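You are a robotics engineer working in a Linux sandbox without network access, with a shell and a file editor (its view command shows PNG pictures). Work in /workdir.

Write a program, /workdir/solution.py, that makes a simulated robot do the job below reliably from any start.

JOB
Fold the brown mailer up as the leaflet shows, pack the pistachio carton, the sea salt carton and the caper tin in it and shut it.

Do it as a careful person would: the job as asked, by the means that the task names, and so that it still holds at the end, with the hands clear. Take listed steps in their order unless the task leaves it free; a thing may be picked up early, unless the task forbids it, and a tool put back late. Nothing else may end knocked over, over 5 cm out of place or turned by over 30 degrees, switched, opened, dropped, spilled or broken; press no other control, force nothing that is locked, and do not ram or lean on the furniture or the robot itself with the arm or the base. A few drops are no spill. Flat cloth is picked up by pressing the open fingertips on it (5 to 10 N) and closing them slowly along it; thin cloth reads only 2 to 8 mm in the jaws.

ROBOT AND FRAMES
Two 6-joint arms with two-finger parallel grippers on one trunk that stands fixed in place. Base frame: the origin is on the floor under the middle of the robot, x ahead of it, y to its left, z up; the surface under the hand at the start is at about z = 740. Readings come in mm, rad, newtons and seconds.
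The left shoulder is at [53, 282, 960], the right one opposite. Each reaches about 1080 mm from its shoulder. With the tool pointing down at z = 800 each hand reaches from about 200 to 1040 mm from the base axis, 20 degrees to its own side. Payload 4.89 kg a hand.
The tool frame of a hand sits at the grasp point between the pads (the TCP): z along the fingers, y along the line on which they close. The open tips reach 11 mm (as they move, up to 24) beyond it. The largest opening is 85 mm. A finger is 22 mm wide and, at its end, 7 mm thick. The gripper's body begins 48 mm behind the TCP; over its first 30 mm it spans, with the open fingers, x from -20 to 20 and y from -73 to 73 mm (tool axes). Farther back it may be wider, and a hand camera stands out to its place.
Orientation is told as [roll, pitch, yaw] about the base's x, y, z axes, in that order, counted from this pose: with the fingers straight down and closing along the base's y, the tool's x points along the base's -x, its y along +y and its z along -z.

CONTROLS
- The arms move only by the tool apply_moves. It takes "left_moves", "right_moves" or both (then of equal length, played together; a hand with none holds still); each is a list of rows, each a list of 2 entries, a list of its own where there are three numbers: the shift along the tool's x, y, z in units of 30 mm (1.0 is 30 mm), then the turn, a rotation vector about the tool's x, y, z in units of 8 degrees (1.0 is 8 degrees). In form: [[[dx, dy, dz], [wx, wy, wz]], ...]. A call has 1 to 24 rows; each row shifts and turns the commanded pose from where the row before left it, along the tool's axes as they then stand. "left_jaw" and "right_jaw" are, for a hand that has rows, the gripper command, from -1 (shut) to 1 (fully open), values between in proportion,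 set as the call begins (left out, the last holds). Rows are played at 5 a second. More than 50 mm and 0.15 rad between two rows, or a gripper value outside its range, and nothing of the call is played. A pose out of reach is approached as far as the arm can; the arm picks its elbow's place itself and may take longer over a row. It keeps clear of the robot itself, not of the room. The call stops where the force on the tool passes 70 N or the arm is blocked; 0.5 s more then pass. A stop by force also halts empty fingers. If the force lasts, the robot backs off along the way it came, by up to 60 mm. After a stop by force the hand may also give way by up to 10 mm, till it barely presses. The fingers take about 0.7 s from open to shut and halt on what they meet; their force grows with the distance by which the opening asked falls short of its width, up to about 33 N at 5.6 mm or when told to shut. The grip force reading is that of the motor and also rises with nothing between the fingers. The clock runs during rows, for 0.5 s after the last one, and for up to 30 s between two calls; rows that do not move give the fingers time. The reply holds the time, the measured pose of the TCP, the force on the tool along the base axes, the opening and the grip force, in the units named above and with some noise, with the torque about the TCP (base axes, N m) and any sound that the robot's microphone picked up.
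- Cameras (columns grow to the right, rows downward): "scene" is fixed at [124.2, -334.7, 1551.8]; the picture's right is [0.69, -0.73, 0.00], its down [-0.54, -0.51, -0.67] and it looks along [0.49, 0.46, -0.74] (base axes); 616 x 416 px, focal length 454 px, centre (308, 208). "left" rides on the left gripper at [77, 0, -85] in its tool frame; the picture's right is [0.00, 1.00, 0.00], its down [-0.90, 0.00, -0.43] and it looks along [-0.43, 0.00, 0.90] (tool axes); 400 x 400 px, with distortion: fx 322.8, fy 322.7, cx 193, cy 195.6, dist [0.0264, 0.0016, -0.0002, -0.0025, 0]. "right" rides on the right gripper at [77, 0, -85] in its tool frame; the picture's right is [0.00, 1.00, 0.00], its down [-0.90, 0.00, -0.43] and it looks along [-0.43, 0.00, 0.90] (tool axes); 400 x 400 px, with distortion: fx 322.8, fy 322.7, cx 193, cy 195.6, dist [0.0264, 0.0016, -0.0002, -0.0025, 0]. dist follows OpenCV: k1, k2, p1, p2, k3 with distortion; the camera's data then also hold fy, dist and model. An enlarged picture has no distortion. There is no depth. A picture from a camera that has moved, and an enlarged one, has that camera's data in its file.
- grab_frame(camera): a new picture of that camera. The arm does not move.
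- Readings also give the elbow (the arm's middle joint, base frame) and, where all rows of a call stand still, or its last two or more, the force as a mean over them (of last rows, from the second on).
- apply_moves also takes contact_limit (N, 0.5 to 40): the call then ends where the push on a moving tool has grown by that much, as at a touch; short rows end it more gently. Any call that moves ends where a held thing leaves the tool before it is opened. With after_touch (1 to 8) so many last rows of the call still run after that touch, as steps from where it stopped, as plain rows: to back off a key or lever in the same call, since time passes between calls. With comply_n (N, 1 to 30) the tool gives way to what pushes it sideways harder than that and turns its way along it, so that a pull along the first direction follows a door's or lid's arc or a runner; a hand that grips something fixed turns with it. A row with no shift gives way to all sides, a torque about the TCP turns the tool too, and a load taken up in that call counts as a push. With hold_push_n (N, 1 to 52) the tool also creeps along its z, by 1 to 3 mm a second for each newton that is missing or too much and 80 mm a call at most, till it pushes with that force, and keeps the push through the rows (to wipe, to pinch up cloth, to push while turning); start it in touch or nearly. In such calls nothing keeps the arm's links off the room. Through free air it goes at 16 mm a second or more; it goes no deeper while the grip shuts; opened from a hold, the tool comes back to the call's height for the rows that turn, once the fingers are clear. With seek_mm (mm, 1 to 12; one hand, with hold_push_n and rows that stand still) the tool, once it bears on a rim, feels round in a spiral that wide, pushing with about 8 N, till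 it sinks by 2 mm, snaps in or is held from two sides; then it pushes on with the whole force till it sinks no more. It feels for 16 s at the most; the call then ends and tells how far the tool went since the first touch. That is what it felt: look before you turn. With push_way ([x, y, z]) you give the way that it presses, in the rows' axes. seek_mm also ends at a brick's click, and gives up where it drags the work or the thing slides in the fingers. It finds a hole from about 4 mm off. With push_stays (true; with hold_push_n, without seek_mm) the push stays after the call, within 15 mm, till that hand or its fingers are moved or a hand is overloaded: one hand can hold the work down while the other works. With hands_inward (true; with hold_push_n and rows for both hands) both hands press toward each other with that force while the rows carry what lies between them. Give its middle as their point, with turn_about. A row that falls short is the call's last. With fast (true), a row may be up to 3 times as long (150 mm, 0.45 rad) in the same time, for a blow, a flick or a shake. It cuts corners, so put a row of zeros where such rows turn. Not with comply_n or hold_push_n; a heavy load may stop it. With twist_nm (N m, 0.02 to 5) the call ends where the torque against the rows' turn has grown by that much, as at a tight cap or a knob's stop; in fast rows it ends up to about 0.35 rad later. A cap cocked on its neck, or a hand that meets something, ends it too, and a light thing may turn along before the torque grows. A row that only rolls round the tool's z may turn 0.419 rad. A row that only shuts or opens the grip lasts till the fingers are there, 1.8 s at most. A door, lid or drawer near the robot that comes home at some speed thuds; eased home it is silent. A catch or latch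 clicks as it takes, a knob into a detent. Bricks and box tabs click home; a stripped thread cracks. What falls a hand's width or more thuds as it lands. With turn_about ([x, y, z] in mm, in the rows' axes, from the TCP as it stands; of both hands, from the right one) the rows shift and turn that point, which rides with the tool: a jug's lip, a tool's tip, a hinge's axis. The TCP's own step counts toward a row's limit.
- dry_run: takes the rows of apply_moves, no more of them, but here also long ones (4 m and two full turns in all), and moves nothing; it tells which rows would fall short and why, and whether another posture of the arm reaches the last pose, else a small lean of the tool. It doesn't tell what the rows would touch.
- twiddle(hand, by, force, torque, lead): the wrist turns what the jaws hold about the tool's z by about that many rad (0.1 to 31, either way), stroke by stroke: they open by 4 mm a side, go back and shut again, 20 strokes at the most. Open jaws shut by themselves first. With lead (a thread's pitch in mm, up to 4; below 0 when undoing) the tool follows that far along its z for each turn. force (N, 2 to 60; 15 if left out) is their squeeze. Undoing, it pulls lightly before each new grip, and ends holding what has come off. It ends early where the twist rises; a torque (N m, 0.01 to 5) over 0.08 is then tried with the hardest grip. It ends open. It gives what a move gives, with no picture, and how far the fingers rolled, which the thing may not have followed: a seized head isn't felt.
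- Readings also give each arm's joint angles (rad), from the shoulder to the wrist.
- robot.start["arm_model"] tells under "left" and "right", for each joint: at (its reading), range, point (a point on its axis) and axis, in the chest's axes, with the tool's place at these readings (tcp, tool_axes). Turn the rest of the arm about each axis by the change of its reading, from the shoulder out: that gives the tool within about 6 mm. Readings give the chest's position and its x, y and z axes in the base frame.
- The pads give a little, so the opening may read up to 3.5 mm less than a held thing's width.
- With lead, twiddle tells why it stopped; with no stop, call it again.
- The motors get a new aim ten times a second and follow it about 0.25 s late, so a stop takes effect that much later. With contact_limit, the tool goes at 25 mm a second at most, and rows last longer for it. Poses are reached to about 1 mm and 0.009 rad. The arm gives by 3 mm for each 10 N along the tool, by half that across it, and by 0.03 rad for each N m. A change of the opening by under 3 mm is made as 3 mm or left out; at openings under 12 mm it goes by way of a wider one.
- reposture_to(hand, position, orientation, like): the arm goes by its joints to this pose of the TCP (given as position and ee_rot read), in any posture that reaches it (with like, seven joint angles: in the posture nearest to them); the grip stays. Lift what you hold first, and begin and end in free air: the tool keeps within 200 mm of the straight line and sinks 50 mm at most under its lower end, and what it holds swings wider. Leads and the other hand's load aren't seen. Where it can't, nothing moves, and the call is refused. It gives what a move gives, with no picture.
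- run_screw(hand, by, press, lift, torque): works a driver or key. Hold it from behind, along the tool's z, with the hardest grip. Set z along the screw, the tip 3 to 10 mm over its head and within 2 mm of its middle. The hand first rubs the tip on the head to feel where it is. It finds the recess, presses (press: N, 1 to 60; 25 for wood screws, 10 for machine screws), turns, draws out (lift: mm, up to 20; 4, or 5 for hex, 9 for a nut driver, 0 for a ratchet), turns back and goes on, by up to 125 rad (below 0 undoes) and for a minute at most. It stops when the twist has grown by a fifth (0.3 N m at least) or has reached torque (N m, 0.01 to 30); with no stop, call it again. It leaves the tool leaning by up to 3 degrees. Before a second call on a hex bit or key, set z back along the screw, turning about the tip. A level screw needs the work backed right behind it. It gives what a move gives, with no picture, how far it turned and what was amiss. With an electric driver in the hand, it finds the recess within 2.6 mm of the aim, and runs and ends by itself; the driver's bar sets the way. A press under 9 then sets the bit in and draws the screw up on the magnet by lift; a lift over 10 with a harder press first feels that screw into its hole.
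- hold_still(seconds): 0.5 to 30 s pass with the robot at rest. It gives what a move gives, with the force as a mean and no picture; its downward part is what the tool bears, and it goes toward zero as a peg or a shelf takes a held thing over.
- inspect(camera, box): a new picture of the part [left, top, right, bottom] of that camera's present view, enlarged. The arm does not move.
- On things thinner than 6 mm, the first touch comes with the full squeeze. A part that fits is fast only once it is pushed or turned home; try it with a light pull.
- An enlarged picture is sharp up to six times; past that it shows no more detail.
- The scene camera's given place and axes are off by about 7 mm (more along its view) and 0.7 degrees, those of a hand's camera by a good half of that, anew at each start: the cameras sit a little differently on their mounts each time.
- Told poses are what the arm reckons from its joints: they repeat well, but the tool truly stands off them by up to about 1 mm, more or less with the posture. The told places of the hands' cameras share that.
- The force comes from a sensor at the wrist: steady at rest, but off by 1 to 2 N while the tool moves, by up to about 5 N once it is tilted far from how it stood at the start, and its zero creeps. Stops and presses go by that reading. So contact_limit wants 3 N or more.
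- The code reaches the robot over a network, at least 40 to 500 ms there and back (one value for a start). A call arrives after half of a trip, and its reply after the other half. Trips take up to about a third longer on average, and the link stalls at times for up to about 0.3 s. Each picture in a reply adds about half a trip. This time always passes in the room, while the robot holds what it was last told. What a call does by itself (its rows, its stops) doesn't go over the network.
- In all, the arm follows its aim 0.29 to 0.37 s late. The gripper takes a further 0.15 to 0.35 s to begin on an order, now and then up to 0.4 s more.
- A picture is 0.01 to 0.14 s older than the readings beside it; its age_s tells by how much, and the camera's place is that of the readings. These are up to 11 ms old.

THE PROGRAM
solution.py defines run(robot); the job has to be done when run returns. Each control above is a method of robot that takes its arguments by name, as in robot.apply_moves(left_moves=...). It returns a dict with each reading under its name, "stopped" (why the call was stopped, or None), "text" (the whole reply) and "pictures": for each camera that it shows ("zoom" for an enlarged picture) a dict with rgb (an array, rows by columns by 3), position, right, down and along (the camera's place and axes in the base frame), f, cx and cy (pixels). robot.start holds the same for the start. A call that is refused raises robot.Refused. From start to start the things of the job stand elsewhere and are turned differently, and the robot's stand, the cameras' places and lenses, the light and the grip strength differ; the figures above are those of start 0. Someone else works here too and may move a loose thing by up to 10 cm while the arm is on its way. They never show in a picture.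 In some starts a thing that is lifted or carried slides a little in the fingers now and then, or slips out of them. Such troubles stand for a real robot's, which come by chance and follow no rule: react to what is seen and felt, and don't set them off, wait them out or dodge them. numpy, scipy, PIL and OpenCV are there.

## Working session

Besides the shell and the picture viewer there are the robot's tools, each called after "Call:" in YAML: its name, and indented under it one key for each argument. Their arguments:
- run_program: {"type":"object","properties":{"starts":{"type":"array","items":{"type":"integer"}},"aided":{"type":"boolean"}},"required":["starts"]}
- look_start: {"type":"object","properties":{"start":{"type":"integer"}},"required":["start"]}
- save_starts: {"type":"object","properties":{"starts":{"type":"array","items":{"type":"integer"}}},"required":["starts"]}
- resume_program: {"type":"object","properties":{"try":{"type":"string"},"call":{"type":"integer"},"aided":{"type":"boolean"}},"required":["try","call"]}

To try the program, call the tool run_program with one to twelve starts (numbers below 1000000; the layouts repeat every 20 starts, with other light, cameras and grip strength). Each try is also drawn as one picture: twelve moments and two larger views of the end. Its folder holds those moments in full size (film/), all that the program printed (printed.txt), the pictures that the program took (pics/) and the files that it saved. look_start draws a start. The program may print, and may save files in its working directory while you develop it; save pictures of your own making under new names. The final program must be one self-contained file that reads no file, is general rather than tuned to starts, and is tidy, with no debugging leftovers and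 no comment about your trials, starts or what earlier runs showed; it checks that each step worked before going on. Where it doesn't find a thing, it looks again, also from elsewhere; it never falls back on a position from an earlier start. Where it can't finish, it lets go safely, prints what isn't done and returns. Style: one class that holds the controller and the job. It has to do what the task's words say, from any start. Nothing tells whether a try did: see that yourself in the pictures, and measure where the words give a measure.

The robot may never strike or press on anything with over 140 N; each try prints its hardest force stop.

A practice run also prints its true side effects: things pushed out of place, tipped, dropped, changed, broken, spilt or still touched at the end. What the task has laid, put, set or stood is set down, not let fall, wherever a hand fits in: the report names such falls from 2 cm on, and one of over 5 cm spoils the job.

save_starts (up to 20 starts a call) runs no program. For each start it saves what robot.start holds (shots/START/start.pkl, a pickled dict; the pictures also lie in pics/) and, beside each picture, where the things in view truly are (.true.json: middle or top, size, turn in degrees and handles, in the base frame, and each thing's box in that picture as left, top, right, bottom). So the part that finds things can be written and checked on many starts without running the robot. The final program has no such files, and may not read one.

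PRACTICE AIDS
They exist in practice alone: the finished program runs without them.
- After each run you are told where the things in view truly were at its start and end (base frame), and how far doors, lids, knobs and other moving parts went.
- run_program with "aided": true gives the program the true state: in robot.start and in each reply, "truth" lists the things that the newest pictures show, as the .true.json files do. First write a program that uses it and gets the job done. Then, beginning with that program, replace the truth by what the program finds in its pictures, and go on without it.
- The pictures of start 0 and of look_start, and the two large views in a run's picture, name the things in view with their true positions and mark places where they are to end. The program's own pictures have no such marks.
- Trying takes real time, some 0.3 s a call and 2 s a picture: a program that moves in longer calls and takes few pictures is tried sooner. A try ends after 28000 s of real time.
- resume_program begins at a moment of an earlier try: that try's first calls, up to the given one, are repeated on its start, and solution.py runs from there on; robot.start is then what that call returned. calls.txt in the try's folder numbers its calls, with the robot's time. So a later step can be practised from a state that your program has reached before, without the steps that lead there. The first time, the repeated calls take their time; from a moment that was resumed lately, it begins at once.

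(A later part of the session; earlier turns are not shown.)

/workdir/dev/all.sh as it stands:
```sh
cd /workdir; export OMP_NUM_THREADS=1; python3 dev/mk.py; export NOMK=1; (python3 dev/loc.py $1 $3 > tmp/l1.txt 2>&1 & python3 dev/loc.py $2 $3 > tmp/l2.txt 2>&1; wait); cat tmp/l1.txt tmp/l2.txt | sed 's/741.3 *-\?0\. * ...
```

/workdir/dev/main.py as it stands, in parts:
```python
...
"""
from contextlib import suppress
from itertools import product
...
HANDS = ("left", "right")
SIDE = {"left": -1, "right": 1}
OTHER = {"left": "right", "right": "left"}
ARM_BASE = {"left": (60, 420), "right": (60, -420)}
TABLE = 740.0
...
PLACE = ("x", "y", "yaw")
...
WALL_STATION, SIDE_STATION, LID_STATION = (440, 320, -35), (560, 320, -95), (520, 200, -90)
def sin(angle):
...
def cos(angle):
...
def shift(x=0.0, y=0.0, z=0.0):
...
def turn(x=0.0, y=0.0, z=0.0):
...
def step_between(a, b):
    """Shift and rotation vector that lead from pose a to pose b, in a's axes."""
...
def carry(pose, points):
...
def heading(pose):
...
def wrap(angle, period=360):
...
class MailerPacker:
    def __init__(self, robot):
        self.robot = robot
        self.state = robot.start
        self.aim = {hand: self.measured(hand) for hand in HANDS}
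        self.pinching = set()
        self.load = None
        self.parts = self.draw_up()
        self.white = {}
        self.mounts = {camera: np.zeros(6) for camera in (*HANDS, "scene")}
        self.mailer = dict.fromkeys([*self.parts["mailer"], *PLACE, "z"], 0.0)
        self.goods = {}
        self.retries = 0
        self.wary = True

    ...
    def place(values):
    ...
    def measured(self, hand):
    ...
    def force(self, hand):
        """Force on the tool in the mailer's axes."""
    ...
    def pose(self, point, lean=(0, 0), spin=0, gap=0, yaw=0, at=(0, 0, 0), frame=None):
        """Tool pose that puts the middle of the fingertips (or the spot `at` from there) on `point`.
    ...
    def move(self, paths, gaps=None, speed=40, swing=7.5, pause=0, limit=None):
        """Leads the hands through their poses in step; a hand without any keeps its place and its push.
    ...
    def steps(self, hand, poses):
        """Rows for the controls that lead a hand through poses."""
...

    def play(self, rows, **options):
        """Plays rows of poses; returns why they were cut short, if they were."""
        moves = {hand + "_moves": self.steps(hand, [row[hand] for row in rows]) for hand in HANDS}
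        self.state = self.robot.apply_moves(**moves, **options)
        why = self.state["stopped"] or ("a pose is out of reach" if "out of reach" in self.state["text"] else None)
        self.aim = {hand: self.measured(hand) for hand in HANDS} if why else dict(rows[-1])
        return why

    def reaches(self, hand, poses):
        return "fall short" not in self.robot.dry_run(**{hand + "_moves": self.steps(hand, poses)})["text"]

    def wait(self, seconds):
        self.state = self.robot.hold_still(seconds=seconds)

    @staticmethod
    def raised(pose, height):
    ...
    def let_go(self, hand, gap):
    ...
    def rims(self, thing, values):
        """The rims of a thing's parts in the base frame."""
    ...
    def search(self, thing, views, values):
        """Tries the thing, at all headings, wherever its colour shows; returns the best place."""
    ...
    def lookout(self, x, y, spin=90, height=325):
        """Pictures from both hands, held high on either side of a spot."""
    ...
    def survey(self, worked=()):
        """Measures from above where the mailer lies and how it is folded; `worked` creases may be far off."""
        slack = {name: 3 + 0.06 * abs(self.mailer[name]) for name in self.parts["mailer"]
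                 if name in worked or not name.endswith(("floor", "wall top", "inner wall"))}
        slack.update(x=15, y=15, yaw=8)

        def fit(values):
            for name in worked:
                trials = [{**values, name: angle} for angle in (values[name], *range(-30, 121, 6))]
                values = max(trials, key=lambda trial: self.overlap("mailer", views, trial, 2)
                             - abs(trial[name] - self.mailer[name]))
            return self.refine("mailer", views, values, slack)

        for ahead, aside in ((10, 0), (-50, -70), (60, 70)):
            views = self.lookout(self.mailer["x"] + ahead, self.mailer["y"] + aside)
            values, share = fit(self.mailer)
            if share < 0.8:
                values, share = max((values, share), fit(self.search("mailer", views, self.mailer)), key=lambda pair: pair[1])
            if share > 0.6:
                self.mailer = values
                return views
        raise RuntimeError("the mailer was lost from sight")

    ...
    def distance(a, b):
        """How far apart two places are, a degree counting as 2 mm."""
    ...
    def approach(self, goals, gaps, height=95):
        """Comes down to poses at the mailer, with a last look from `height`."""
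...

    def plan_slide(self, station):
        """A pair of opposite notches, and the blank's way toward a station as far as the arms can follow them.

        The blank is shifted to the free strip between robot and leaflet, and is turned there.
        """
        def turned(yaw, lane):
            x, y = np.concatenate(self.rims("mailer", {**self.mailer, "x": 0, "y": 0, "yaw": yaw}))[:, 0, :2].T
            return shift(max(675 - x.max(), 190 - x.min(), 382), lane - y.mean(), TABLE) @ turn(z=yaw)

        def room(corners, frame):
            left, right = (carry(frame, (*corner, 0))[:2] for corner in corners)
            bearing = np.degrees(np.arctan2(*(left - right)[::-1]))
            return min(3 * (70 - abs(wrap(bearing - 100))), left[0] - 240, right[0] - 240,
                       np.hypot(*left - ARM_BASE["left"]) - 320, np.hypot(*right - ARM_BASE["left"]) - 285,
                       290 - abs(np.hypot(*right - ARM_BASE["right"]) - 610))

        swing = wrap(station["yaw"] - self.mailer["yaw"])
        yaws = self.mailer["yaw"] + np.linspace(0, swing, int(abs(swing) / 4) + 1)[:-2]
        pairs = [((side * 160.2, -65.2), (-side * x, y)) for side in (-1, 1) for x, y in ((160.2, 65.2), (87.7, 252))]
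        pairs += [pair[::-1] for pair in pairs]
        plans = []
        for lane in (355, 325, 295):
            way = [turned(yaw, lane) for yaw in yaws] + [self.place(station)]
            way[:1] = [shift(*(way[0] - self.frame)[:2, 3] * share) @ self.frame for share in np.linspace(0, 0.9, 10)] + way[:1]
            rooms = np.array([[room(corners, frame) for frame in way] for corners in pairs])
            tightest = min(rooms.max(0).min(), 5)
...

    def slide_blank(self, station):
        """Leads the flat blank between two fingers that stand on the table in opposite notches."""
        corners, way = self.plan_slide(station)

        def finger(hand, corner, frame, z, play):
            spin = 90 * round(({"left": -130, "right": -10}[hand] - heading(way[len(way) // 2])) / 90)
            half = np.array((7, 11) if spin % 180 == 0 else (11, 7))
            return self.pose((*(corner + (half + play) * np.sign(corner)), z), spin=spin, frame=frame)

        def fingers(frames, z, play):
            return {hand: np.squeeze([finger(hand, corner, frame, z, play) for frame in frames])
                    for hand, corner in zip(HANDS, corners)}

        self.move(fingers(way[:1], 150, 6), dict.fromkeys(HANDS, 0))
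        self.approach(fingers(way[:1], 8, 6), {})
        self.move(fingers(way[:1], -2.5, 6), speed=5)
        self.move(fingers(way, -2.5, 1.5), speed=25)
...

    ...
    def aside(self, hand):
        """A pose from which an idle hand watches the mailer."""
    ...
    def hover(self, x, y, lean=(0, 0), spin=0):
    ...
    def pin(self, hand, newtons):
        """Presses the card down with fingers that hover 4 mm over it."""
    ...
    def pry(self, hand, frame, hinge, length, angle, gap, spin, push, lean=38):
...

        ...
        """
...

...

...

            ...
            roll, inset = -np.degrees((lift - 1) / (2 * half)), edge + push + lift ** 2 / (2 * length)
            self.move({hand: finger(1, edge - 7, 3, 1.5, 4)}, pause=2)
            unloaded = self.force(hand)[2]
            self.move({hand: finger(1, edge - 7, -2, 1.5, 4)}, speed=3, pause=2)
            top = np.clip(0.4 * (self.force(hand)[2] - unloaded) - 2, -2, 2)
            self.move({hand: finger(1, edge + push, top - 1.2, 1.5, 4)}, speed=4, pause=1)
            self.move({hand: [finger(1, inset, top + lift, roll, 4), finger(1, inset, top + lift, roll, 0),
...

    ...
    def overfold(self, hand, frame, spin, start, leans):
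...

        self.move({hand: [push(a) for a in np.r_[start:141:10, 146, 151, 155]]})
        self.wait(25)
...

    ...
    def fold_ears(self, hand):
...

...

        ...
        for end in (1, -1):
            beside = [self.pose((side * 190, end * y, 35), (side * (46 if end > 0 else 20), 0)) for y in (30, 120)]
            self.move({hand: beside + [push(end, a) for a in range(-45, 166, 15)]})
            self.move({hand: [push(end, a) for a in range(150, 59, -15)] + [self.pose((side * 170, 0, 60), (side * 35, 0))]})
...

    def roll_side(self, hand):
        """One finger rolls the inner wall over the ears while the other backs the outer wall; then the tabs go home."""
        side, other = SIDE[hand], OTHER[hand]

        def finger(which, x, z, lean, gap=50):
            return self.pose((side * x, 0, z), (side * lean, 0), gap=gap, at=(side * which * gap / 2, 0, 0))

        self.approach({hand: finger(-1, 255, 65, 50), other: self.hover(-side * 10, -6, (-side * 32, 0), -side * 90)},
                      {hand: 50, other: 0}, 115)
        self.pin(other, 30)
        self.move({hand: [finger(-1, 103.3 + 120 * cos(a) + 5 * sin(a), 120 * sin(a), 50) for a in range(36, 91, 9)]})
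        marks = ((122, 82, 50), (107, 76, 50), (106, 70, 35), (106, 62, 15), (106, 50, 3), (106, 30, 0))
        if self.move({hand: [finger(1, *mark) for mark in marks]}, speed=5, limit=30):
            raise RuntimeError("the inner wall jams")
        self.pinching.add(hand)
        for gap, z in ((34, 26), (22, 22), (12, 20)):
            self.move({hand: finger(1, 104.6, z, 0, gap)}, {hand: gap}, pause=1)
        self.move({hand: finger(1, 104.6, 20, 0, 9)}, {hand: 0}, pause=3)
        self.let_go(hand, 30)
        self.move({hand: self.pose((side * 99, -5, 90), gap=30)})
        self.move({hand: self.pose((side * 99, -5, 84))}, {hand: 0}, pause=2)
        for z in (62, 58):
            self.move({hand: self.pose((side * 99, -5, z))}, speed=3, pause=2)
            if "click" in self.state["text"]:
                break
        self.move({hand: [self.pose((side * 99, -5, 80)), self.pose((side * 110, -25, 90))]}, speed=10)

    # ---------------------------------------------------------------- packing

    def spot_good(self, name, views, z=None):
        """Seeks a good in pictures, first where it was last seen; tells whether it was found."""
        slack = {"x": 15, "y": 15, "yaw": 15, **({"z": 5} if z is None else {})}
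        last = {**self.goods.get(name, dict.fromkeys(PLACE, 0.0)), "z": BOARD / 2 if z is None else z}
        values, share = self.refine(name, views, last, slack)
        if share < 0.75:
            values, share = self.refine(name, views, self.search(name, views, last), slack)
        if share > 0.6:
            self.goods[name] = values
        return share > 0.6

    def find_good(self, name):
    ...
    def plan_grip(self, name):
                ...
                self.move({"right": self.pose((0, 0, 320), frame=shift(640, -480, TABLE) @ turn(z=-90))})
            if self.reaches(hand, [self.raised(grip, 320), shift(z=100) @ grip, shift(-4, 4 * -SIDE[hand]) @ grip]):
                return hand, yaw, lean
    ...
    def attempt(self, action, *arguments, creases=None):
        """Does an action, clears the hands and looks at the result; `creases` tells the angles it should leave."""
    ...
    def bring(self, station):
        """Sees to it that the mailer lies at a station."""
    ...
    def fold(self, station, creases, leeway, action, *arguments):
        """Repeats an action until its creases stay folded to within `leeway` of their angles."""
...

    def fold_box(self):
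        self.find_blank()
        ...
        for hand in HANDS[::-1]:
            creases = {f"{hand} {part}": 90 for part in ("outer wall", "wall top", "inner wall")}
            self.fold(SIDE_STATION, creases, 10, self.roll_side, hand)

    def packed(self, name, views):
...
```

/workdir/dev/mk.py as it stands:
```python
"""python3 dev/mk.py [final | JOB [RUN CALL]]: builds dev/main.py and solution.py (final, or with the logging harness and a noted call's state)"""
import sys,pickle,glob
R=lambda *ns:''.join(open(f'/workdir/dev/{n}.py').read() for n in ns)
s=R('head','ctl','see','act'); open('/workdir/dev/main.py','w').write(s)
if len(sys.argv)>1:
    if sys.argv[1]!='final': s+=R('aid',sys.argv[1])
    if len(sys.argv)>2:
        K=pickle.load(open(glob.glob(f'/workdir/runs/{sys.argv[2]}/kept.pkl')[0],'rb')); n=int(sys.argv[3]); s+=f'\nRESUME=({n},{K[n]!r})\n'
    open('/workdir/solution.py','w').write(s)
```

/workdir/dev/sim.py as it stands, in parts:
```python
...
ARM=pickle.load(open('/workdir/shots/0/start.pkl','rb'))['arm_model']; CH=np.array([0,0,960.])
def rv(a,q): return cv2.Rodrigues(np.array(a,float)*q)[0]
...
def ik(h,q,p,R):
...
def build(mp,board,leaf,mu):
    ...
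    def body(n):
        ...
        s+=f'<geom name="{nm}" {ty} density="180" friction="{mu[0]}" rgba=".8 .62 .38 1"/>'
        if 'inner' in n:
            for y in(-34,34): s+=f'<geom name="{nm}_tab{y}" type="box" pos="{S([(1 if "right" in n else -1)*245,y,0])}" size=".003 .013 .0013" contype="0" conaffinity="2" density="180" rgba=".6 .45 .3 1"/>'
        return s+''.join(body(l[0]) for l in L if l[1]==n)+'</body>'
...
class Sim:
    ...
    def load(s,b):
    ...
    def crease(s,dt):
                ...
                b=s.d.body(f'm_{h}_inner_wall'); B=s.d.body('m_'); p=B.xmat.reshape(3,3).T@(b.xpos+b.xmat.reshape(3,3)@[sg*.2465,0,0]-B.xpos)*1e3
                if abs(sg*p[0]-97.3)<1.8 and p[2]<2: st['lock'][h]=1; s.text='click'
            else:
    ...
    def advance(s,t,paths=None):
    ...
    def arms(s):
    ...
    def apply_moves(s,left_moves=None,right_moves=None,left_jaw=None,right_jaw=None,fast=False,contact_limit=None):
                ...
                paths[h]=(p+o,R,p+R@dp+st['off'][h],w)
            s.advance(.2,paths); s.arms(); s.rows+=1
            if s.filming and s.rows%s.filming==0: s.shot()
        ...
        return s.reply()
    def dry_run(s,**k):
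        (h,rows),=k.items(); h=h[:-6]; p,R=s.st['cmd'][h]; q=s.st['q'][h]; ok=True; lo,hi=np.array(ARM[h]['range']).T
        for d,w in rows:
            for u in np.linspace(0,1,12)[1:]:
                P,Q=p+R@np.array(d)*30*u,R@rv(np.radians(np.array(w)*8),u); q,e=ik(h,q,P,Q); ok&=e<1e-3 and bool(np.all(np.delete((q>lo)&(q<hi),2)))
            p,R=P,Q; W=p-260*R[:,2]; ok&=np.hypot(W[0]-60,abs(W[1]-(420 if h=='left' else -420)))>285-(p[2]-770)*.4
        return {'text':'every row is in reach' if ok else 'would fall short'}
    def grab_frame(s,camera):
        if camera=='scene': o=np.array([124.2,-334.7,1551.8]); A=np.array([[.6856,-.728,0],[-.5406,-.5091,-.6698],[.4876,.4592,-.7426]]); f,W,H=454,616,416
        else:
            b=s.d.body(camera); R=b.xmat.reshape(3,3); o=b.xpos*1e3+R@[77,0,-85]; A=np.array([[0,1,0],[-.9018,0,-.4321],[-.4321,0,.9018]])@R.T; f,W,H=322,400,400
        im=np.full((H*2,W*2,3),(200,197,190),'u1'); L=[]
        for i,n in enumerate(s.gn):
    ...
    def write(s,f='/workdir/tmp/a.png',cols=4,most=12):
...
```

```bash
cd /workdir && cat > tmp/d1.py <<'EOF'
import sys,pickle; sys.path.insert(0,'/workdir/dev')
from main import *
np.set_printoptions(precision=1,suppress=True,linewidth=200)
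for run in sys.argv[1:]:
    L,looks=pickle.load(open(f'runs/{run}/log.pkl','rb')); print(run)
    stops=[(l['n'],l['state']['stopped'][-40:]) for l in L if l['state'].get('stopped')]; print([n for n,_ in stops])
    for kind,n,a,b in looks:
        d=pickle.loads(b); s=[l for l in L if l['n']<=n and l['call']=='apply_moves'][-1]['state']; o=''
        for h in HANDS:
            P=shift(*s[h+'_position']); P[:3,:3]=Rotation.from_euler('xyz',s[h+'_ee_rot']).as_matrix(); P=P@turn(y=180)
            A=d['aim'][h]; o+=f" {h[0]} {P[:3,3]-A[:3,3]} {Rotation.from_matrix(P[:3,:3]@A[:3,:3].T).as_rotvec(degrees=True)}"
        print(kind[0],n,o)
EOF
python3 tmp/d1.py 028_start35 028_start25 | tr -s ' ' | head -75; python3 - <<'EOF'
import pickle
seen=set()
for r in (35,11,25):
  L,_=pickle.load(open(f'/workdir/runs/028_start{r}/log.pkl','rb'))
  for l in L:
    s=l['state'].get('stopped')
    if s and s[-30:] not in seen: seen.add(s[-30:]); print(l['n'],l['where'][2],s)
EOF
```

```text
028_start35
[17, 193, 216, 239]
g 11 l [0.2 0.1 0.3] [-0. 0.1 0.1] r [-0. -0.7 0.4] [0.2 0.1 0.1]
s 19 l [-0.6 -0.5 -0.1] [ 0. -0.2 -0.1] r [-1.2 -0.5 -0.4] [ 0. -0. -0.]
g 24 l [ 0.3 -1. -0.7] [ 0.1 -0.1 0.1] r [-0.6 -0.6 -0.9] [0.2 0.1 0.1]
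s 32 l [-0.5 -0.5 -0.6] [-0.1 -0.3 -0.1] r [-0.4 -0.2 -0.5] [0.2 0. 0. ]
g 37 l [ 1.4 -0.7 -0.9] [-0.1 -0. 0.2] r [ 0.1 -0.1 -1.5] [ 0.1 -0.4 0.2]
s 52 l [ 0.1 -1.1 -0.7] [-0. -0.2 0.2] r [ 0.1 -0.8 -1.3] [-0.1 -0.1 0.1]
g 57 l [-0. -0.2 -1.1] [-0.1 -0.1 0. ] r [ 0.8 -0.3 -0.1] [ 0.1 -0.3 0.2]
s 76 l [-0.5 0.2 -1.2] [-0.1 0.1 0.3] r [-0.4 0.1 0.6] [ 0.1 -0.4 0.2]
g 80 l [-0.3 0.7 -2. ] [ 0.1 -0. -0. ] r [ 0.7 -0.6 -0.3] [-0. -0.3 -0.1]
s 88 l [-0.1 0.8 -2.2] [ 0.1 -0. -0. ] r [-0.5 -0.1 -0.3] [ 0.1 -0.3 0. ]
g 92 l [-0.5 0.6 -0.8] [-0.1 -0.2 0. ] r [1. 0.1 0.2] [-0.1 -0.4 0.1]
s 102 l [-1.2 0.8 -1.6] [-0.1 -0.2 0. ] r [ 0.3 -0.6 0.2] [-0.1 -0.3 0.1]
g 106 l [ 0.3 0.7 -2. ] [-0.1 -0.2 -0.1] r [ 1.4 -0.4 0.1] [-0. -0.3 0.3]
s 116 l [-0.4 0.9 -1.9] [-0. -0.1 0. ] r [ 0.5 -0.8 -0.4] [-0. -0.3 0.3]
g 120 l [ 0.3 0.9 -2. ] [-0.1 -0.2 0. ] r [ 0.5 -0.2 1.5] [ 0.1 -0.2 0.4]
s 134 l [-0. 0.7 -1.7] [ 0.2 -0.2 0.2] r [ 0.2 -0.8 0.2] [-0.1 -0.2 0.3]
g 138 l [ 0.9 -0.2 -1.4] [-0.1 -0.3 0. ] r [ 1.4 -0.2 0.4] [ 0.1 -0.1 0.1]
s 152 l [-0.4 0.4 -2. ] [-0. -0.4 0.2] r [0.8 0.2 0.6] [-0.1 -0.1 -0.1]
g 156 l [ 0.2 0.9 -1.5] [-0.1 -0.2 -0. ] r [ 1.5 -0.1 0.8] [ 0.2 -0.3 0.2]
s 173 l [-0.7 0.3 -1.7] [ 0.1 -0.3 0. ] r [0.2 0.1 0.5] [ 0.1 -0.4 0.1]
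g 177 l [-0.3 1.8 -1.8] [-0. -0.3 -0.1] r [ 0.7 -0.3 0.7] [-0. -0.3 0.1]
s 196 l [-0.7 -0.4 0. ] [ 0.1 -0.1 0. ] r [-0. 0.1 -1.2] [-0.3 0. 0.2]
g 200 l [-0.7 -0.2 0.3] [-0.3 -0.1 0.1] r [ 0.3 0.5 -1.1] [ 0.1 -0.3 0. ]
s 219 l [-0.8 -0.4 0.1] [-0.1 0. 0.1] r [ 0.5 0.5 -1. ] [ 0.2 -0. 0.3]
g 223 l [-0.1 0.3 0.5] [-0.3 -0.3 -0.1] r [ 0.3 0.8 -0.9] [ 0.1 -0. 0.4]
s 242 l [-0.6 -0.2 0.3] [-0. -0.2 -0.1] r [-0. 0.3 -0.9] [-0.1 0. -0.1]
028_start25
[16, 28, 40, 52, 237, 266]
g 11 l [ 0.2 -0. 1.3] [-0.1 -0.1 0. ] r [-0.1 -0.7 0.1] [ 0.2 0. -0.1]
s 18 l [ 0.9 -0.9 -1. ] [-0. -0.3 -0.3] r [-2.6 0.6 0.1] [-0.3 -1. -0. ]
g 23 l [ 1.8 -1.2 -0.4] [-0.1 -0.1 -0.3] r [ 0.5 -0.1 -0.5] [-0.3 -0.9 -0.1]
s 30 l [ 0.7 -1. -1.5] [ 0. -0.1 -0.5] r [-17.3 6. -5.5] [ 0.1 2.3 -1.6]
g 35 l [ 1.3 -1.6 -0.2] [-0. 0.2 -0.7] r [-25.2 8.3 -3.2] [ 0.2 2.3 -1.9]
s 42 l [-0.4 -0.2 -1. ] [-0.1 -0.2 -0.1] r [-3.3 0.7 -1.7] [-0.1 -0.9 -0.1]
g 47 l [ 1.1 -0.5 -0.6] [ 0. -0.1 -0. ] r [ 0.9 -0.3 -1. ] [ 0. -0.9 -0.1]
s 54 l [-0.7 -0.4 -0.9] [ 0. -0.1 -0.1] r [-4.4 1.4 -0.1] [-0.2 -1.2 0.4]
g 59 l [-0.3 -0.4 -0.8] [-0.3 0.2 -0.2] r [-0.8 0.3 -0.5] [-0.4 -0.8 0.3]
s 67 l [ 0.4 0.6 -1. ] [-0.1 -0.1 -0.3] r [-4.3 4. 3.3] [-0.6 -1.2 0.3]
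g 72 l [-1. 0.1 -1.6] [ 0.1 0.4 -0.5] r [-0.7 1. -0.4] [-0.5 -0.9 0.5]
s 87 l [-1.1 0.2 -0.9] [ 0.1 0. -0.5] r [-4.8 2.5 -0.1] [-0.5 -0.9 0.4]
g 92 l [-0.1 0.3 -1.7] [-0.1 0.1 -0.4] r [-0.7 2.8 3.8] [-0.4 -0.8 0.8]
s 111 l [-1. 1.2 -1.8] [-0.2 -0. -0.4] r [-4.5 5.4 4.8] [-0.5 -1. 0.7]
g 115 l [ 0. 1.7 -2.2] [-0.2 0.1 -0.4] r [-1. 2. 1.7] [-0.4 -1.2 0.6]
s 123 l [ 0. 1.7 -2.1] [-0.2 0.1 -0.4] r [-5.6 3.6 1.9] [-0.2 -0.8 0.5]
g 127 l [-0.6 0.8 -2.6] [ 0. 0.4 -0.3] r [-0. 3.1 4. ] [-0.4 -1.2 0.4]
s 137 l [-1. 0.8 -2.7] [ 0. 0.2 -0.3] r [-3.6 3.8 4.5] [-0.5 -1.1 0.5]
g 141 l [-0.6 0.7 -2.7] [-0.4 0.1 -0.3] r [0.3 1.9 3.8] [-0.4 -1. 0.5]
s 151 l [-0.5 2.2 -3.4] [ 0.1 -0.2 -0.2] r [-3.3 3.6 4. ] [-0.4 -1.1 0.5]
g 155 l [-0.9 1.6 -2.6] [-0.1 0.1 -0.4] r [-1.8 2.4 3.5] [-0.5 -0.9 0.5]
s 169 l [-0.1 0.9 -2.6] [ 0. 0.1 -0.3] r [-5.1 3.5 3.1] [-0.5 -0.9 0.5]
g 173 l [-1.2 1. -2.1] [-0. 0.1 -0.2] r [0.2 2.5 4.9] [-0.6 -1. 0.5]
s 187 l [-1.3 0.7 -2.2] [ 0.1 -0. -0.2] r [-3.4 4.4 5.1] [-0.5 -1. 0.5]
g 191 l [-1.3 0.3 -2.5] [-0.2 0. -0.3] r [-0.3 3. 5.2] [-0.5 -0.9 0.4]
s 209 l [-1. 1. -2.2] [-0. -0.1 -0.3] r [-5. 3.5 2.9] [-0.6 -0.9 0.5]
g 213 l [-0.1 1.2 -2.2] [-0.1 -0.3 -0.4] r [-2.2 1.6 2.2] [-0.4 -1. 0.5]
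s 221 l [-0.1 1.2 -2.2] [-0. -0.3 -0.4] r [-5.5 3.6 1.8] [-0.6 -0.9 0.4]
g 225 l [-0.9 1.5 -3.1] [ 0. 0.1 -0.4] r [-0.2 2.5 4.9] [-0.6 -0.9 0.5]
s 244 l [-0.7 -0.1 -1. ] [ 0.1 -0.1 0.1] r [-0.6 -0.1 -1.1] [-0. -0.1 0. ]
g 248 l [-0.5 -0.3 -1.2] [ 0.2 -0.2 -0.1] r [-0.8 -0.7 0.4] [ 0.1 0. -0. ]
s 256 l [-0.4 -0.3 -1.1] [ 0.2 -0.2 -0.1] r [-2. -0.9 0.1] [-0. -0.1 0. ]
g 260 l [-0. 0.9 -1.4] [ 0.2 -0.1 0. ] r [-1.5 -0.6 0.6] [ 0.1 -0. -0.1]
s 268 l [ 0.6 0.2 -1.3] [ 0.3 -0.2 0. ] r [ 0.2 0.8 -3.1] [-0.6 0.2 -0. ]
17 slide_blank:546 stopped in row 7 (right hand): the force on the tool passed its limit at 70 N (the readings are from after the stop); the commanded pose is now the measured one
196 roll_side:693 stopped in row 23 (right hand): the force on the tool changed by as much as was asked; the commanded pose now lies on the row's line, as far along as the tool got
```

```bash
cd /workdir
python3 - <<'EOF'
import pickle
for r in (35,11,25):
  L,_=pickle.load(open(f'/workdir/runs/028_start{r}/log.pkl','rb'))
  for w in ('front wall','back wall'):
    o=[];last=0
    for l in L:
        t=l['truth'].get(w)
        if t and abs(t['now']-last)>1.2 and l['n']<200 and (t['now']>60): o.append(f"{l['state'].get('time_s',0):.0f}s:{t['now']:.0f}"); last=t['now']
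    print(r,w,' '.join(o))
EOF
```

```text
35 front wall 106s:147 132s:150 135s:90 290s:85 467s:87 521s:88
35 back wall 182s:80 184s:96 187s:93 190s:142 216s:152 219s:91 250s:86 281s:83 290s:82 449s:84 467s:87
11 front wall 107s:147 133s:152 136s:91 274s:86 384s:85
11 back wall 177s:78 179s:95 182s:87 184s:141 210s:147 213s:87 238s:80 274s:79 414s:81 420s:82 430s:84 461s:91 464s:88
25 front wall 127s:147 152s:150 155s:90 282s:84 318s:85
25 back wall 193s:79 195s:96 198s:93 200s:142 226s:150 228s:89 248s:88 274s:81 411s:84
```

```bash
cd /workdir && for s in 35 11; do python3 dev/lg.py 028_start$s 40 95 fw bw lid lfe lbe | grep -E "overfold|wait" | cut -c1-170; done
```

```text
48 overfold:620 M 443,318,741,-35,0 L 22,45,28 F -6,-6,58 g0 R 1,-37,35 F 1,-11,15 g86 bw=0 fw=147 lbe=0 lfe=-25 lid=-0 
49 wait:200 M 443,318,741,-36,0 L 21,46,28 F -6,-5,58 g0 R 1,-34,32 F 2,-3,10 g86 bw=0 fw=150 lbe=0 lfe=-42 lid=-0 
50 overfold:622 M 443,318,741,-36,0 L 21,46,28 F -6,-5,58 g0 R 2,-104,49 F 1,0,0 g85 bw=0 fw=90 lbe=0 lfe=-22 lid=-0 
71 overfold:620 M 445,319,741,-35,0 L 2,40,38 F -2,12,25 g86 R 176,1,23 F -2,-5,28 g0 bw=142 fw=90 lbe=-9 lid=0 
72 wait:200 M 445,319,741,-35,0 L 1,36,32 F 0,4,11 g86 R 176,1,23 F -2,-5,28 g0 bw=152 fw=89 lbe=-43 lid=-0 
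73 overfold:622 M 445,319,741,-35,0 L 1,104,44 F 1,0,1 g85 R 176,1,23 F -2,-6,29 g0 bw=91 fw=89 lbe=-22 lid=0 
60 overfold:620 M 447,321,741,-38,0 L 21,46,29 F -6,-7,62 g0 R 2,-36,35 F 1,-10,15 g86 bw=0 fw=147 lbe=1 lfe=-27 lid=-0 
61 wait:200 M 448,321,741,-38,0 L 20,46,29 F -6,-6,62 g0 R 1,-34,31 F 1,-1,9 g86 bw=0 fw=152 lbe=1 lfe=-50 lid=-0 
62 overfold:622 M 448,321,741,-38,0 L 20,46,29 F -6,-6,63 g0 R 1,-104,48 F -0,2,0 g85 bw=0 fw=91 lbe=1 lfe=-27 lid=-0 
83 overfold:620 M 447,317,741,-35,0 L 3,45,36 F 3,8,21 g86 R 174,1,23 F 0,-6,30 g0 bw=141 fw=91 lbe=-6 lid=0 
84 wait:200 M 447,317,741,-35,0 L 2,42,32 F 3,3,12 g86 R 174,1,23 F 0,-6,30 g0 bw=147 fw=91 lbe=-27 lid=0 
85 overfold:622 M 447,317,742,-35,0 L 4,111,43 F 1,-0,1 g85 R 174,1,23 F 0,-6,30 g0 bw=87 fw=91 lbe=-12 lid=0 
```

```bash
cd /workdir && cat > tmp/ed.py <<'EOF'
def sub(f,a,b):
    p=f'/workdir/dev/{f}.py'; s=open(p).read(); assert s.count(a)==1,(s.count(a),a); open(p,'w').write(s.replace(a,b))
def meth(f,name,new):
    import re
    p=f'/workdir/dev/{f}.py'; s=open(p).read(); m=re.search(r'\n    def '+name+r'\(.*?(?=\n\n    (def |@|# ---)|\n\n\ndef run|\Z)',s,re.S); assert m,name
    open(p,'w').write(s[:m.start()]+'\n'+new.strip('\n')+(s[m.end():] or '\n\n'))
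EOF
cat > tmp/e1.py <<'EOF'
from ed import *
sub('head','from contextlib import suppress','import re\nfrom contextlib import suppress')
sub('head','        self.retries = 0\n','        self.clicks = 0\n        self.retries = 0\n')
meth('ctl','play','''
    def play(self, rows, **options):
        """Plays rows of poses; returns why they were cut short, if they were."""
        moves = {hand + "_moves": self.steps(hand, [row[hand] for row in rows]) for hand in HANDS}
        self.state = self.robot.apply_moves(**moves, **options)
        self.clicks += self.state["text"].count("click")
        why = self.state["stopped"] or ("a pose is out of reach" if "out of reach" in self.state["text"] else None)
        for hand, aim in rows[-1].items():
            free = aim[2, 3] > TABLE + 90 and np.linalg.norm(self.force(hand)) < 4
            trust = 1 if why else 0.6 * free  # Rows are relative, so the reckoned pose would drift off the true one.
            d, w = step_between(aim, self.measured(hand))
            self.aim[hand] = aim @ shift(*d * trust) @ turn(*w * trust)
        return why
''')
meth('ctl','reaches','''
    def reach(self, paths):
        """How many of their poses the hands can go through together."""
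        text = self.robot.dry_run(**{hand + "_moves": self.steps(hand, poses) for hand, poses in paths.items()})["text"]
        return min([int(row) - 1 for row in re.findall(r"fall short: row (\\d+)", text)] + [*map(len, paths.values())])
''')
sub('act','''if self.reaches(hand, [self.raised(grip, 320), shift(z=100) @ grip, shift(-4, 4 * -SIDE[hand]) @ grip]):''','''if self.reach({hand: [self.raised(grip, 320), shift(z=100) @ grip, shift(-4, 4 * -SIDE[hand]) @ grip]}) == 3:''')
meth('act','plan_slide','''
    def notch_fingers(self, notches, frames, z, play):
        """Poses of the shut fingertips in notches of the blank (a corner and the gripper's spin, for each hand)."""
        poses = {}
        for hand, (corner, spin) in zip(HANDS, notches):
            half = np.array((7, 11) if spin % 180 == 0 else (11, 7))
            point = (*(corner + (half + play) * np.sign(corner)), z)
            poses[hand] = np.array([self.pose(point, spin=spin, frame=frame) for frame in frames])
        return poses

    def plan_slide(self, station):
        """A pair of opposite notches, and the blank's way toward a station as far as the arms can follow them.

        The blank is shifted to the free strip between robot and leaflet, and is turned there.
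        """
        def turned(yaw, lane):
            x, y = np.concatenate(self.rims("mailer", {**self.mailer, "x": 0, "y": 0, "yaw": yaw}))[:, 0, :2].T
            return shift(max(675 - x.max(), 190 - x.min(), 382), lane - y.mean(), TABLE) @ turn(z=yaw)

        def room(corners, frame):
            left, right = (carry(frame, (*corner, 0))[:2] for corner in corners)
            bearing = np.degrees(np.arctan2(*(left - right)[::-1]))
            return min(3 * (70 - abs(wrap(bearing - 100))), left[0] - 240, right[0] - 240,
                       np.hypot(*left - ARM_BASE["left"]) - 320, np.hypot(*right - ARM_BASE["left"]) - 315,
                       290 - abs(np.hypot(*right - ARM_BASE["right"]) - 610))

        def checked(score, corners, way):
            middle = heading(way[len(way) // 2])
            notches = [(corner, 90 * round((best - middle) / 90)) for corner, best in zip(corners, (-130, -10))]
            marks = [way[int(i)] for i in np.linspace(0, len(way) - 1, 23)]
            above, down = self.notch_fingers(notches, way[:1], 150, 8), self.notch_fingers(notches, marks, 0, 8)
            count = self.reach({hand: [*above[hand], *down[hand]] for hand in HANDS}) - 1
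            return count > 2, score - (1 - count / 23) * len(way) / 2, notches, marks[:count]

        swing = wrap(station["yaw"] - self.mailer["yaw"])
        yaws = self.mailer["yaw"] + np.linspace(0, swing, int(abs(swing) / 4) + 1)[:-2]
        pairs = [((side * 160.2, -65.2), (-side * x, y)) for side in (-1, 1) for x, y in ((160.2, 65.2), (87.7, 252))]
        pairs += [pair[::-1] for pair in pairs]
        plans = []
        for lane in (355, 325, 295, 265):
            way = [turned(yaw, lane) for yaw in yaws] + [self.place(station)]
            way[:1] = [shift(*(way[0] - self.frame)[:2, 3] * share) @ self.frame for share in np.linspace(0, 0.9, 10)] + way[:1]
            rooms = np.array([[room(corners, frame) for frame in way] for corners in pairs])
            tightest = min(rooms.max(0).min(), 5)
            for corners, count in zip(pairs, np.sum(np.minimum.accumulate(rooms, 1) >= tightest - 8, 1)):
                plans.append((tightest + count / 2 + lane / 60, corners, way[:max(count, 10)]))
        plans.sort(key=lambda plan: -plan[0])
        usable, _, notches, way = max((checked(*plan) for plan in plans[:6]), key=lambda plan: plan[:2])
        if not usable:
            raise RuntimeError("the blank is out of reach")
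        return notches, way
''')
meth('act','slide_blank','''
    def slide_blank(self, station):
        """Leads the flat blank between two fingers that feel for the table and then skim it, in opposite notches."""
        notches, way = self.plan_slide(station)
        self.move(self.notch_fingers(notches, way[:1], 150, 6), dict.fromkeys(HANDS, 0))
        self.approach({hand: poses[0] for hand, poses in self.notch_fingers(notches, way[:1], 5, 6).items()}, {})
        table = self.feel(self.notch_fingers(notches, way[:1], -3, 6))

        def skimming(frames, play):
            return {hand: shift(z=table[hand] - 3) @ poses for hand, poses in self.notch_fingers(notches, frames, 0.5, play).items()}

        if self.move(skimming(way, 1.5), limit=30):
            raise RuntimeError("the blank sticks")
        self.mailer.update(zip(PLACE, (*way[-1][:2, 3], heading(way[-1]))))
        self.move(skimming(way[-1:], 6), speed=4)
''')
sub('ctl','''    def wait(self, seconds):''','''    def feel(self, goals):
        """Goes down to poses just under a surface; tells from the arms' give how far under it each is."""
        self.move({}, pause=1)
        unloaded = {hand: self.force(hand)[2] for hand in goals}
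        self.move(goals, speed=3, pause=2)
        return {hand: np.clip(0.38 * (self.force(hand)[2] - unloaded[hand]), 0, 5) for hand in goals}

    def wait(self, seconds):''')
sub('act','''            self.move({hand: finger(1, edge - 7, 3, 1.5, 4)}, pause=2)
            unloaded = self.force(hand)[2]
            self.move({hand: finger(1, edge - 7, -2, 1.5, 4)}, speed=3, pause=2)
            top = np.clip(0.4 * (self.force(hand)[2] - unloaded) - 2, -2, 2)
''','''            self.move({hand: finger(1, edge - 7, 3, 1.5, 4)})
            top = self.feel({hand: finger(1, edge - 7, -2, 1.5, 4)})[hand] - 2
''')
sub('act','np.r_[start:141:10, 146, 151, 155]','np.r_[start:141:10, 145:161:3]')
sub('act','for y in (30, 120)]','for y in (30, 132)]')
sub('act','range(-45, 166, 15)','range(-60, 166, 15)')
meth('act','roll_side','''
    def roll_side(self, hand):
        """One finger rolls the inner wall over the ears while the other backs the outer wall; then the tabs go home."""
        side, other = SIDE[hand], OTHER[hand]

        def finger(which, x, z, lean, gap=50):
            return self.pose((side * x, 0, z), (side * lean, 0), gap=gap, at=(side * which * gap / 2, 0, 0))

        def squeeze(z, lean):
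            return finger(1, 104.6 - 37 * min(sin(lean), 0), z, lean, self.state[hand + "_finger_gap"])

        if hand in self.rolled:
            way = [finger(1, 215, 35, 50)] + [finger(1, 106 + 60 * cos(a), 60 * sin(a), lean) for a, lean in
                                              ((25, 50), (40, 50), (55, 48), (68, 42), (80, 32), (90, 20))]
        else:
            way = [finger(-1, 255, 65, 50)] + [finger(-1, 103.3 + 120 * cos(a) + 5 * sin(a), 120 * sin(a), 50) for a in range(36, 91, 9)]
            way += [finger(1, *mark) for mark in ((122, 82, 50), (107, 76, 50), (106, 70, 35), (106, 62, 15))]
        self.approach({hand: way[0], other: self.hover(-side * 10, -6, (-side * 32, 0), -side * 90)}, {hand: 50, other: 0}, 115)
        self.pin(other, 35)
        self.rolled.add(hand)
        if self.move({hand: way + [finger(1, 106, 50, 3), finger(1, 106, 30, 0)]}, limit=30):
            raise RuntimeError("the inner wall jams")
        self.pinching.add(hand)
        for gap, z in ((36, 20), (26, 14)):
            self.move({hand: finger(1, 104.6, z, 0, gap)}, {hand: gap}, pause=1)
        self.move({hand: squeeze(13, -5)})
        for stroke in range(6):  # Rocking lifts the inner wall, whose tabs rub over the floor, by the finger's friction.
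            self.move({hand: squeeze(17, 6)}, {hand: 0}, swing=2, pause=1)
            if self.state[hand + "_finger_gap"] < 12:
                break
            self.move({hand: squeeze(14, -5)}, swing=3)
        self.move({hand: squeeze(24, 0)}, speed=3, swing=2, pause=2)
        self.move({hand: squeeze(24, 0)})
        self.move({hand: squeeze(-2, 0)}, speed=2, pause=2)
        self.move({hand: squeeze(self.measured(hand)[2, 3] - TABLE - 26, 0)}, speed=4)
        self.let_go(hand, 30)
        self.move({hand: [self.pose((side * 100, 0, 55), gap=30), self.pose((side * 118, -15, 110), gap=30)]}, speed=15)

    def press_side(self, hand):
        """Presses on a rolled wall till its tabs click home."""
        def over(z):
            return self.pose((SIDE[hand] * 99, -5, z))

        before = self.clicks
        self.approach({hand: over(84), OTHER[hand]: self.aside(OTHER[hand])}, {hand: 0}, 150)
        for z in (62, 57, 52):
            self.move({hand: over(z)}, speed=3, pause=2)
            if self.clicks > before:
                break
        self.move({hand: over(84)}, speed=10)
''')
sub('head','        self.clicks = 0\n','        self.rolled = set()\n        self.clicks = 0\n')
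EOF
cd tmp && python3 e1.py && cd .. && python3 dev/lg.py 028_start11 195 197 | cut -c1-140; ls tmp/st | head -60 | tr '\n' ' '
```

```text
Traceback (most recent call last):
  File "/workdir/tmp/e1.py", line 3, in <module>
    sub('head','        self.retries = 0\n','        self.clicks = 0\n        self.retries = 0\n')
    ~~~^^^^^^^^^^^^^^^^^^^^^^^^^^^^^^^^^^^^^^^^^^^^^^^^^^^^^^^^^^^^^^^^^^^^^^^^^^^^^^^^^^^^^^^^^^^
  File "/workdir/tmp/ed.py", line 2, in sub
    p=f'/workdir/dev/{f}.py'; s=open(p).read(); assert s.count(a)==1,(s.count(a),a); open(p,'w').write(s.replace(a,b))
                                                       ^^^^^^^^^^^^^
AssertionError: (0, '        self.retries = 0\n')
ls: cannot access 'tmp/st': No such file or directory
```

```bash
cd /workdir && sed -i "2d; s/sub('head','        self/sub('ctl','        self/" tmp/e1.py && (cd tmp && python3 e1.py) && python3 dev/lg.py 028_start11 195 197 | cut -c1-140; ls tmp/st | grep roll | tr '\n' ' '; head -12 dev/head.py | tail -7
```

```text
195 roll_side:691 M 561,328,741,-95,0 L -23,-4,29 F 6,-8,45 g0 R 141,-1,113 F -2,0,-1 g50 
196 roll_side:693 M 562,328,741,-95,0 L -24,-4,29 F 0,1,5 g0 R 76,-2,80 F -1,2,6 g51 STOP stopped in row 23 (right hand): the force on the t
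197 withdraw:239 M 562,328,741,-95,0 L -47,-4,66 F 1,1,0 g0 R 78,-2,122 F -1,1,-1 g50 
11_roll_side_left.pkl 11_roll_side_righ.pkl """
import re
from contextlib import suppress
from itertools import product

import cv2
import numpy as np
```

```bash
cd /workdir && cat > tmp/e2.py <<'EOF'
from ed import *
sub('act','''            creases = {f"{hand} {part}": 90 for part in ("outer wall", "wall top", "inner wall")}
            self.fold(SIDE_STATION, creases, 10, self.roll_side, hand)
''','''            self.lock_side(hand)
''')
sub('act','''    def fold_box(self):''','''    def lock_side(self, hand):
        """Rolls a side over, and presses on it if need be, until both of its tabs have clicked."""
        wall, presses, self.clicks = f"{hand} outer wall", 0, 0
        for self.retries in range(7):
            standing = self.mailer[wall] > 80
            if standing and (self.clicks >= 2 or presses == 2):
                return
            presses += standing
            self.bring(SIDE_STATION)
            self.attempt(self.press_side if standing else self.roll_side, hand, creases={wall: 90})
        raise RuntimeError(f"the {hand} wall would not lock")

    def fold_box(self):''')
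sub('act','''                 if name in worked or not name.endswith(("floor", "wall top", "inner wall"))}''','''                 if not name.endswith(("floor", "wall top", "inner wall"))}''')
sub('act','''        def fit(values):
            for name in worked:
                trials = [{**values, name: angle} for angle in (values[name], *range(-30, 121, 6))]
''','''        def folded(name, angle):
            """A side that has been rolled springs back about equally in all three of its creases."""
            hand = name.split()[0]
            rolled = name.endswith("outer wall") and hand in self.rolled
            return dict.fromkeys([name] + [f"{hand} wall top", f"{hand} inner wall"] * rolled, angle)

        def fit(values):
            for name in worked:
                trials = [{**values, **folded(name, angle)} for angle in (values[name], *range(-30, 121, 6))]
''')
sub('sim','contype="0" conaffinity="2" density="180"','contype="0" conaffinity="6" friction=".6" density="180"')
sub('sim','''        if 'inner' in n:
''','''        if par is None:
            for x,hx in((0,94.8),(-101.5,1.5),(101.5,1.5)): s+=f'<geom name="slot{x}" type="box" pos="{S([x,0,0])}" size="{S([hx,60,T/2])}" contype="4" conaffinity="0" friction=".6" mass="0" rgba=".8 .62 .38 1"/>'
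        if 'inner' in n:
''')
sub('sim',"if abs(sg*p[0]-97.3)<1.8 and p[2]<2: st['lock'][h]=1; s.text='click'","if abs(sg*p[0]-97.3)<2.2 and p[2]<.6: st['lock'][h]=1; s.text='click, click'")
sub('sim','''            s.advance(.2,paths); s.arms()''','''            s.advance(max(.2,max(np.linalg.norm(r[i][0])*30/25 for r in mv.values())) if contact_limit else .2,paths); s.arms()''')
EOF
(cd tmp && python3 e2.py) && time sh dev/all.sh 11,18 4,16 pack_pist | cut -c1-230
```

```text
== layout 11
slide_blank t=10 #3 M=[406.  187.    -90. ]  Fmax [0, 0]  
Traceback (most recent call last):
  File "/workdir/dev/loc.py", line 31, in <module>
    try: p.work()
         ~~~~~~^^
  File "/workdir/dev/main.py", line 1041, in work
    stage()
    ~~~~~^^
  File "/workdir/dev/main.py", line 1007, in fold_box
    self.fold(WALL_STATION, {"front wall": 89}, 7, self.fold_front_wall)
    ~~~~~~~~~^^^^^^^^^^^^^^^^^^^^^^^^^^^^^^^^^^^^^^^^^^^^^^^^^^^^^^^^^^^
  File "/workdir/dev/main.py", line 987, in fold
    self.bring(station)
    ~~~~~~~~~~^^^^^^^^^
  File "/workdir/dev/main.py", line 981, in bring
    self.attempt(self.slide_box if self.mailer["front wall"] > 70 else self.slide_blank, station)
    ~~~~~~~~~~~~^^^^^^^^^^^^^^^^^^^^^^^^^^^^^^^^^^^^^^^^^^^^^^^^^^^^^^^^^^^^^^^^^^^^^^^^^^^^^^^^^
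  File "/workdir/dev/loc.py", line 15, in attempt
    try: return super().attempt(action,*a,**k)
                ~~~~~~~~~~~~~~~^^^^^^^^^^^^^^^
  File "/workdir/dev/main.py", line 964, in attempt
    action(*arguments)
    ~~~~~~^^^^^^^^^^^^
  File "/workdir/dev/main.py", line 576, in slide_blank
    notches, way = self.plan_slide(station)
                   ~~~~~~~~~~~~~~~^^^^^^^^^
  File "/workdir/dev/main.py", line 569, in plan_slide
    usable, _, notches, way = max((checked(*plan) for plan in plans[:6]), key=lambda plan: plan[:2])
                              ~~~^^^^^^^^^^^^^^^^^^^^^^^^^^^^^^^^^^^^^^^^^^^^^^^^^^^^^^^^^^^^^^^^^^^
  File "/workdir/dev/main.py", line 569, in <genexpr>
    usable, _, notches, way = max((checked(*plan) for plan in plans[:6]), key=lambda plan: plan[:2])
                                   ~~~~~~~^^^^^^^
  File "/workdir/dev/main.py", line 553, in checked
    count = self.reach({hand: [*above[hand], *down[hand]] for hand in HANDS}) - 1
            ~~~~~~~~~~^^^^^^^^^^^^^^^^^^^^^^^^^^^^^^^^^^^^^^^^^^^^^^^^^^^^^^^
  File "/workdir/dev/main.py", line 206, in reach
    text = self.robot.dry_run(**{hand + "_moves": self.steps(hand, poses) for hand, poses in paths.items()})["text"]
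           ~~~~~~~~~~~~~~~~~~^^^^^^^^^^^^^^^^^^^^^^^^^^^^^^^^^^^^^^^^^^^^^^^^^^^^^^^^^^^^^^^^^^^^^^^^^^^^^^^
  File "/workdir/dev/sim.py", line 199, in dry_run
    (h,rows),=k.items(); h=h[:-6]; p,R=s.st['cmd'][h]; q=s.st['q'][h]; ok=True; lo,hi=np.array(ARM[h]['range']).T
    ^^^^^^^^^
ValueError: too many values to unpack (expected 1)
== layout 4
slide_blank t=10 #3 M=[471.  173.    128. ]  Fmax [0, 0]  
Traceback (most recent call last):
  File "/workdir/dev/loc.py", line 31, in <module>
    try: p.work()
         ~~~~~~^^
  File "/workdir/dev/main.py", line 1041, in work
    stage()
    ~~~~~^^
  File "/workdir/dev/main.py", line 1007, in fold_box
    self.fold(WALL_STATION, {"front wall": 89}, 7, self.fold_front_wall)
    ~~~~~~~~~^^^^^^^^^^^^^^^^^^^^^^^^^^^^^^^^^^^^^^^^^^^^^^^^^^^^^^^^^^^
  File "/workdir/dev/main.py", line 987, in fold
    self.bring(station)
    ~~~~~~~~~~^^^^^^^^^
  File "/workdir/dev/main.py", line 981, in bring
    self.attempt(self.slide_box if self.mailer["front wall"] > 70 else self.slide_blank, station)
    ~~~~~~~~~~~~^^^^^^^^^^^^^^^^^^^^^^^^^^^^^^^^^^^^^^^^^^^^^^^^^^^^^^^^^^^^^^^^^^^^^^^^^^^^^^^^^
  File "/workdir/dev/loc.py", line 15, in attempt
    try: return super().attempt(action,*a,**k)
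                ~~~~~~~~~~~~~~~^^^^^^^^^^^^^^^
  File "/workdir/dev/main.py", line 964, in attempt
    action(*arguments)
    ~~~~~~^^^^^^^^^^^^
  File "/workdir/dev/main.py", line 576, in slide_blank
    notches, way = self.plan_slide(station)
                   ~~~~~~~~~~~~~~~^^^^^^^^^
  File "/workdir/dev/main.py", line 569, in plan_slide
    usable, _, notches, way = max((checked(*plan) for plan in plans[:6]), key=lambda plan: plan[:2])
                              ~~~^^^^^^^^^^^^^^^^^^^^^^^^^^^^^^^^^^^^^^^^^^^^^^^^^^^^^^^^^^^^^^^^^^^
  File "/workdir/dev/main.py", line 569, in <genexpr>
    usable, _, notches, way = max((checked(*plan) for plan in plans[:6]), key=lambda plan: plan[:2])
                                   ~~~~~~~^^^^^^^
  File "/workdir/dev/main.py", line 553, in checked
    count = self.reach({hand: [*above[hand], *down[hand]] for hand in HANDS}) - 1
            ~~~~~~~~~~^^^^^^^^^^^^^^^^^^^^^^^^^^^^^^^^^^^^^^^^^^^^^^^^^^^^^^^
  File "/workdir/dev/main.py", line 206, in reach
    text = self.robot.dry_run(**{hand + "_moves": self.steps(hand, poses) for hand, poses in paths.items()})["text"]
           ~~~~~~~~~~~~~~~~~~^^^^^^^^^^^^^^^^^^^^^^^^^^^^^^^^^^^^^^^^^^^^^^^^^^^^^^^^^^^^^^^^^^^^^^^^^^^^^^^
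  File "/workdir/dev/sim.py", line 199, in dry_run
    (h,rows),=k.items(); h=h[:-6]; p,R=s.st['cmd'][h]; q=s.st['q'][h]; ok=True; lo,hi=np.array(ARM[h]['range']).T
    ^^^^^^^^^
ValueError: too many values to unpack (expected 1)
real	0m4.007s
user	0m6.978s
sys	0m0.344s
```

```bash
cd /workdir && python3 - <<'EOF'
import re
p='dev/sim.py'; s=open(p).read(); a=s.index('    def dry_run('); b=s.index('    def grab_frame(')
s=s[:a]+'''    def dry_run(s,**k):
        out=''
        for h,rows in k.items():
            h=h[:-6]; p,R=s.st['cmd'][h]; q=s.st['q'][h]; ok=True; lo,hi=np.array(ARM[h]['range']).T
            for i,(d,w) in enumerate(rows):
                for u in np.linspace(0,1,2+int(np.linalg.norm(d)+np.linalg.norm(w)))[1:]:
                    P,Q=p+R@np.array(d)*30*u,R@rv(np.radians(np.array(w)*8),u); q,e=ik(h,q,P,Q); ok&=e<1e-3 and bool(np.all(np.delete((q>lo)&(q<hi),2)))
                p,R=P,Q; W=p-260*R[:,2]; ok&=np.hypot(W[0]-60,abs(W[1]-(420 if h=='left' else -420)))>285-(p[2]-770)*.4
                if not ok: out+=f'{h} hand would fall short: row {i+1}\\n'; break
        return {'text':out or 'every row is in reach'}
'''+s[b:]
open(p,'w').write(s)
EOF
cat > dev/j7.py <<'EOF'
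LAY=[(585,229,-99),(469,190,-121),(501,102,-97),(445,192,-99),(471,173,128),(588,268,-84),(515,249,-102),(459,185,-94),(512,212,-93),(502,193,-28),(488,144,-55),(406,187,-90),(460,101,-81),(434,198,24),(494,209,-27),(557,102,-73),(429,128,-86),(464,216,-101),(423,251,-136),(383,235,-68),(400,200,160),(480,150,-170),(450,150,75),(340,150,-90),(640,330,-90),(380,330,-120)]
def job(p):
    st=dict(zip(PLACE,WALL_STATION),z=0.); reach=p.reach; why=set()
    def rr(paths):
        n=reach(paths); t=p.robot.log[-1]['state']['text']
        for m in re.finditer(r'(\w)\w+ hand would fall short.*?\(row (\d+): ([^;]*)',t): why.add(m[1]+':'+m[3][-12:])
        return n
    p.reach=rr; p.lookout(460,300)
    for i,l in enumerate(LAY):
        p.mailer.update(zip(PLACE,l)); o=''; why.clear()
        for k in range(6):
            if p.distance(p.mailer,st)<20: break
            try: n,way=p.plan_slide(st)
            except Exception as e: o+=' '+str(e)[:80]; break
            p.mailer.update(zip(PLACE,(*way[-1][:2,3],heading(way[-1])))); o+=' [%d,%d]>%.0f,%.0f,%.0f'%(*n[1][0],*[p.mailer[k] for k in PLACE])
        print(i,o,*why)
EOF
python3 dev/mk.py j7
```

```text
(no output)
```

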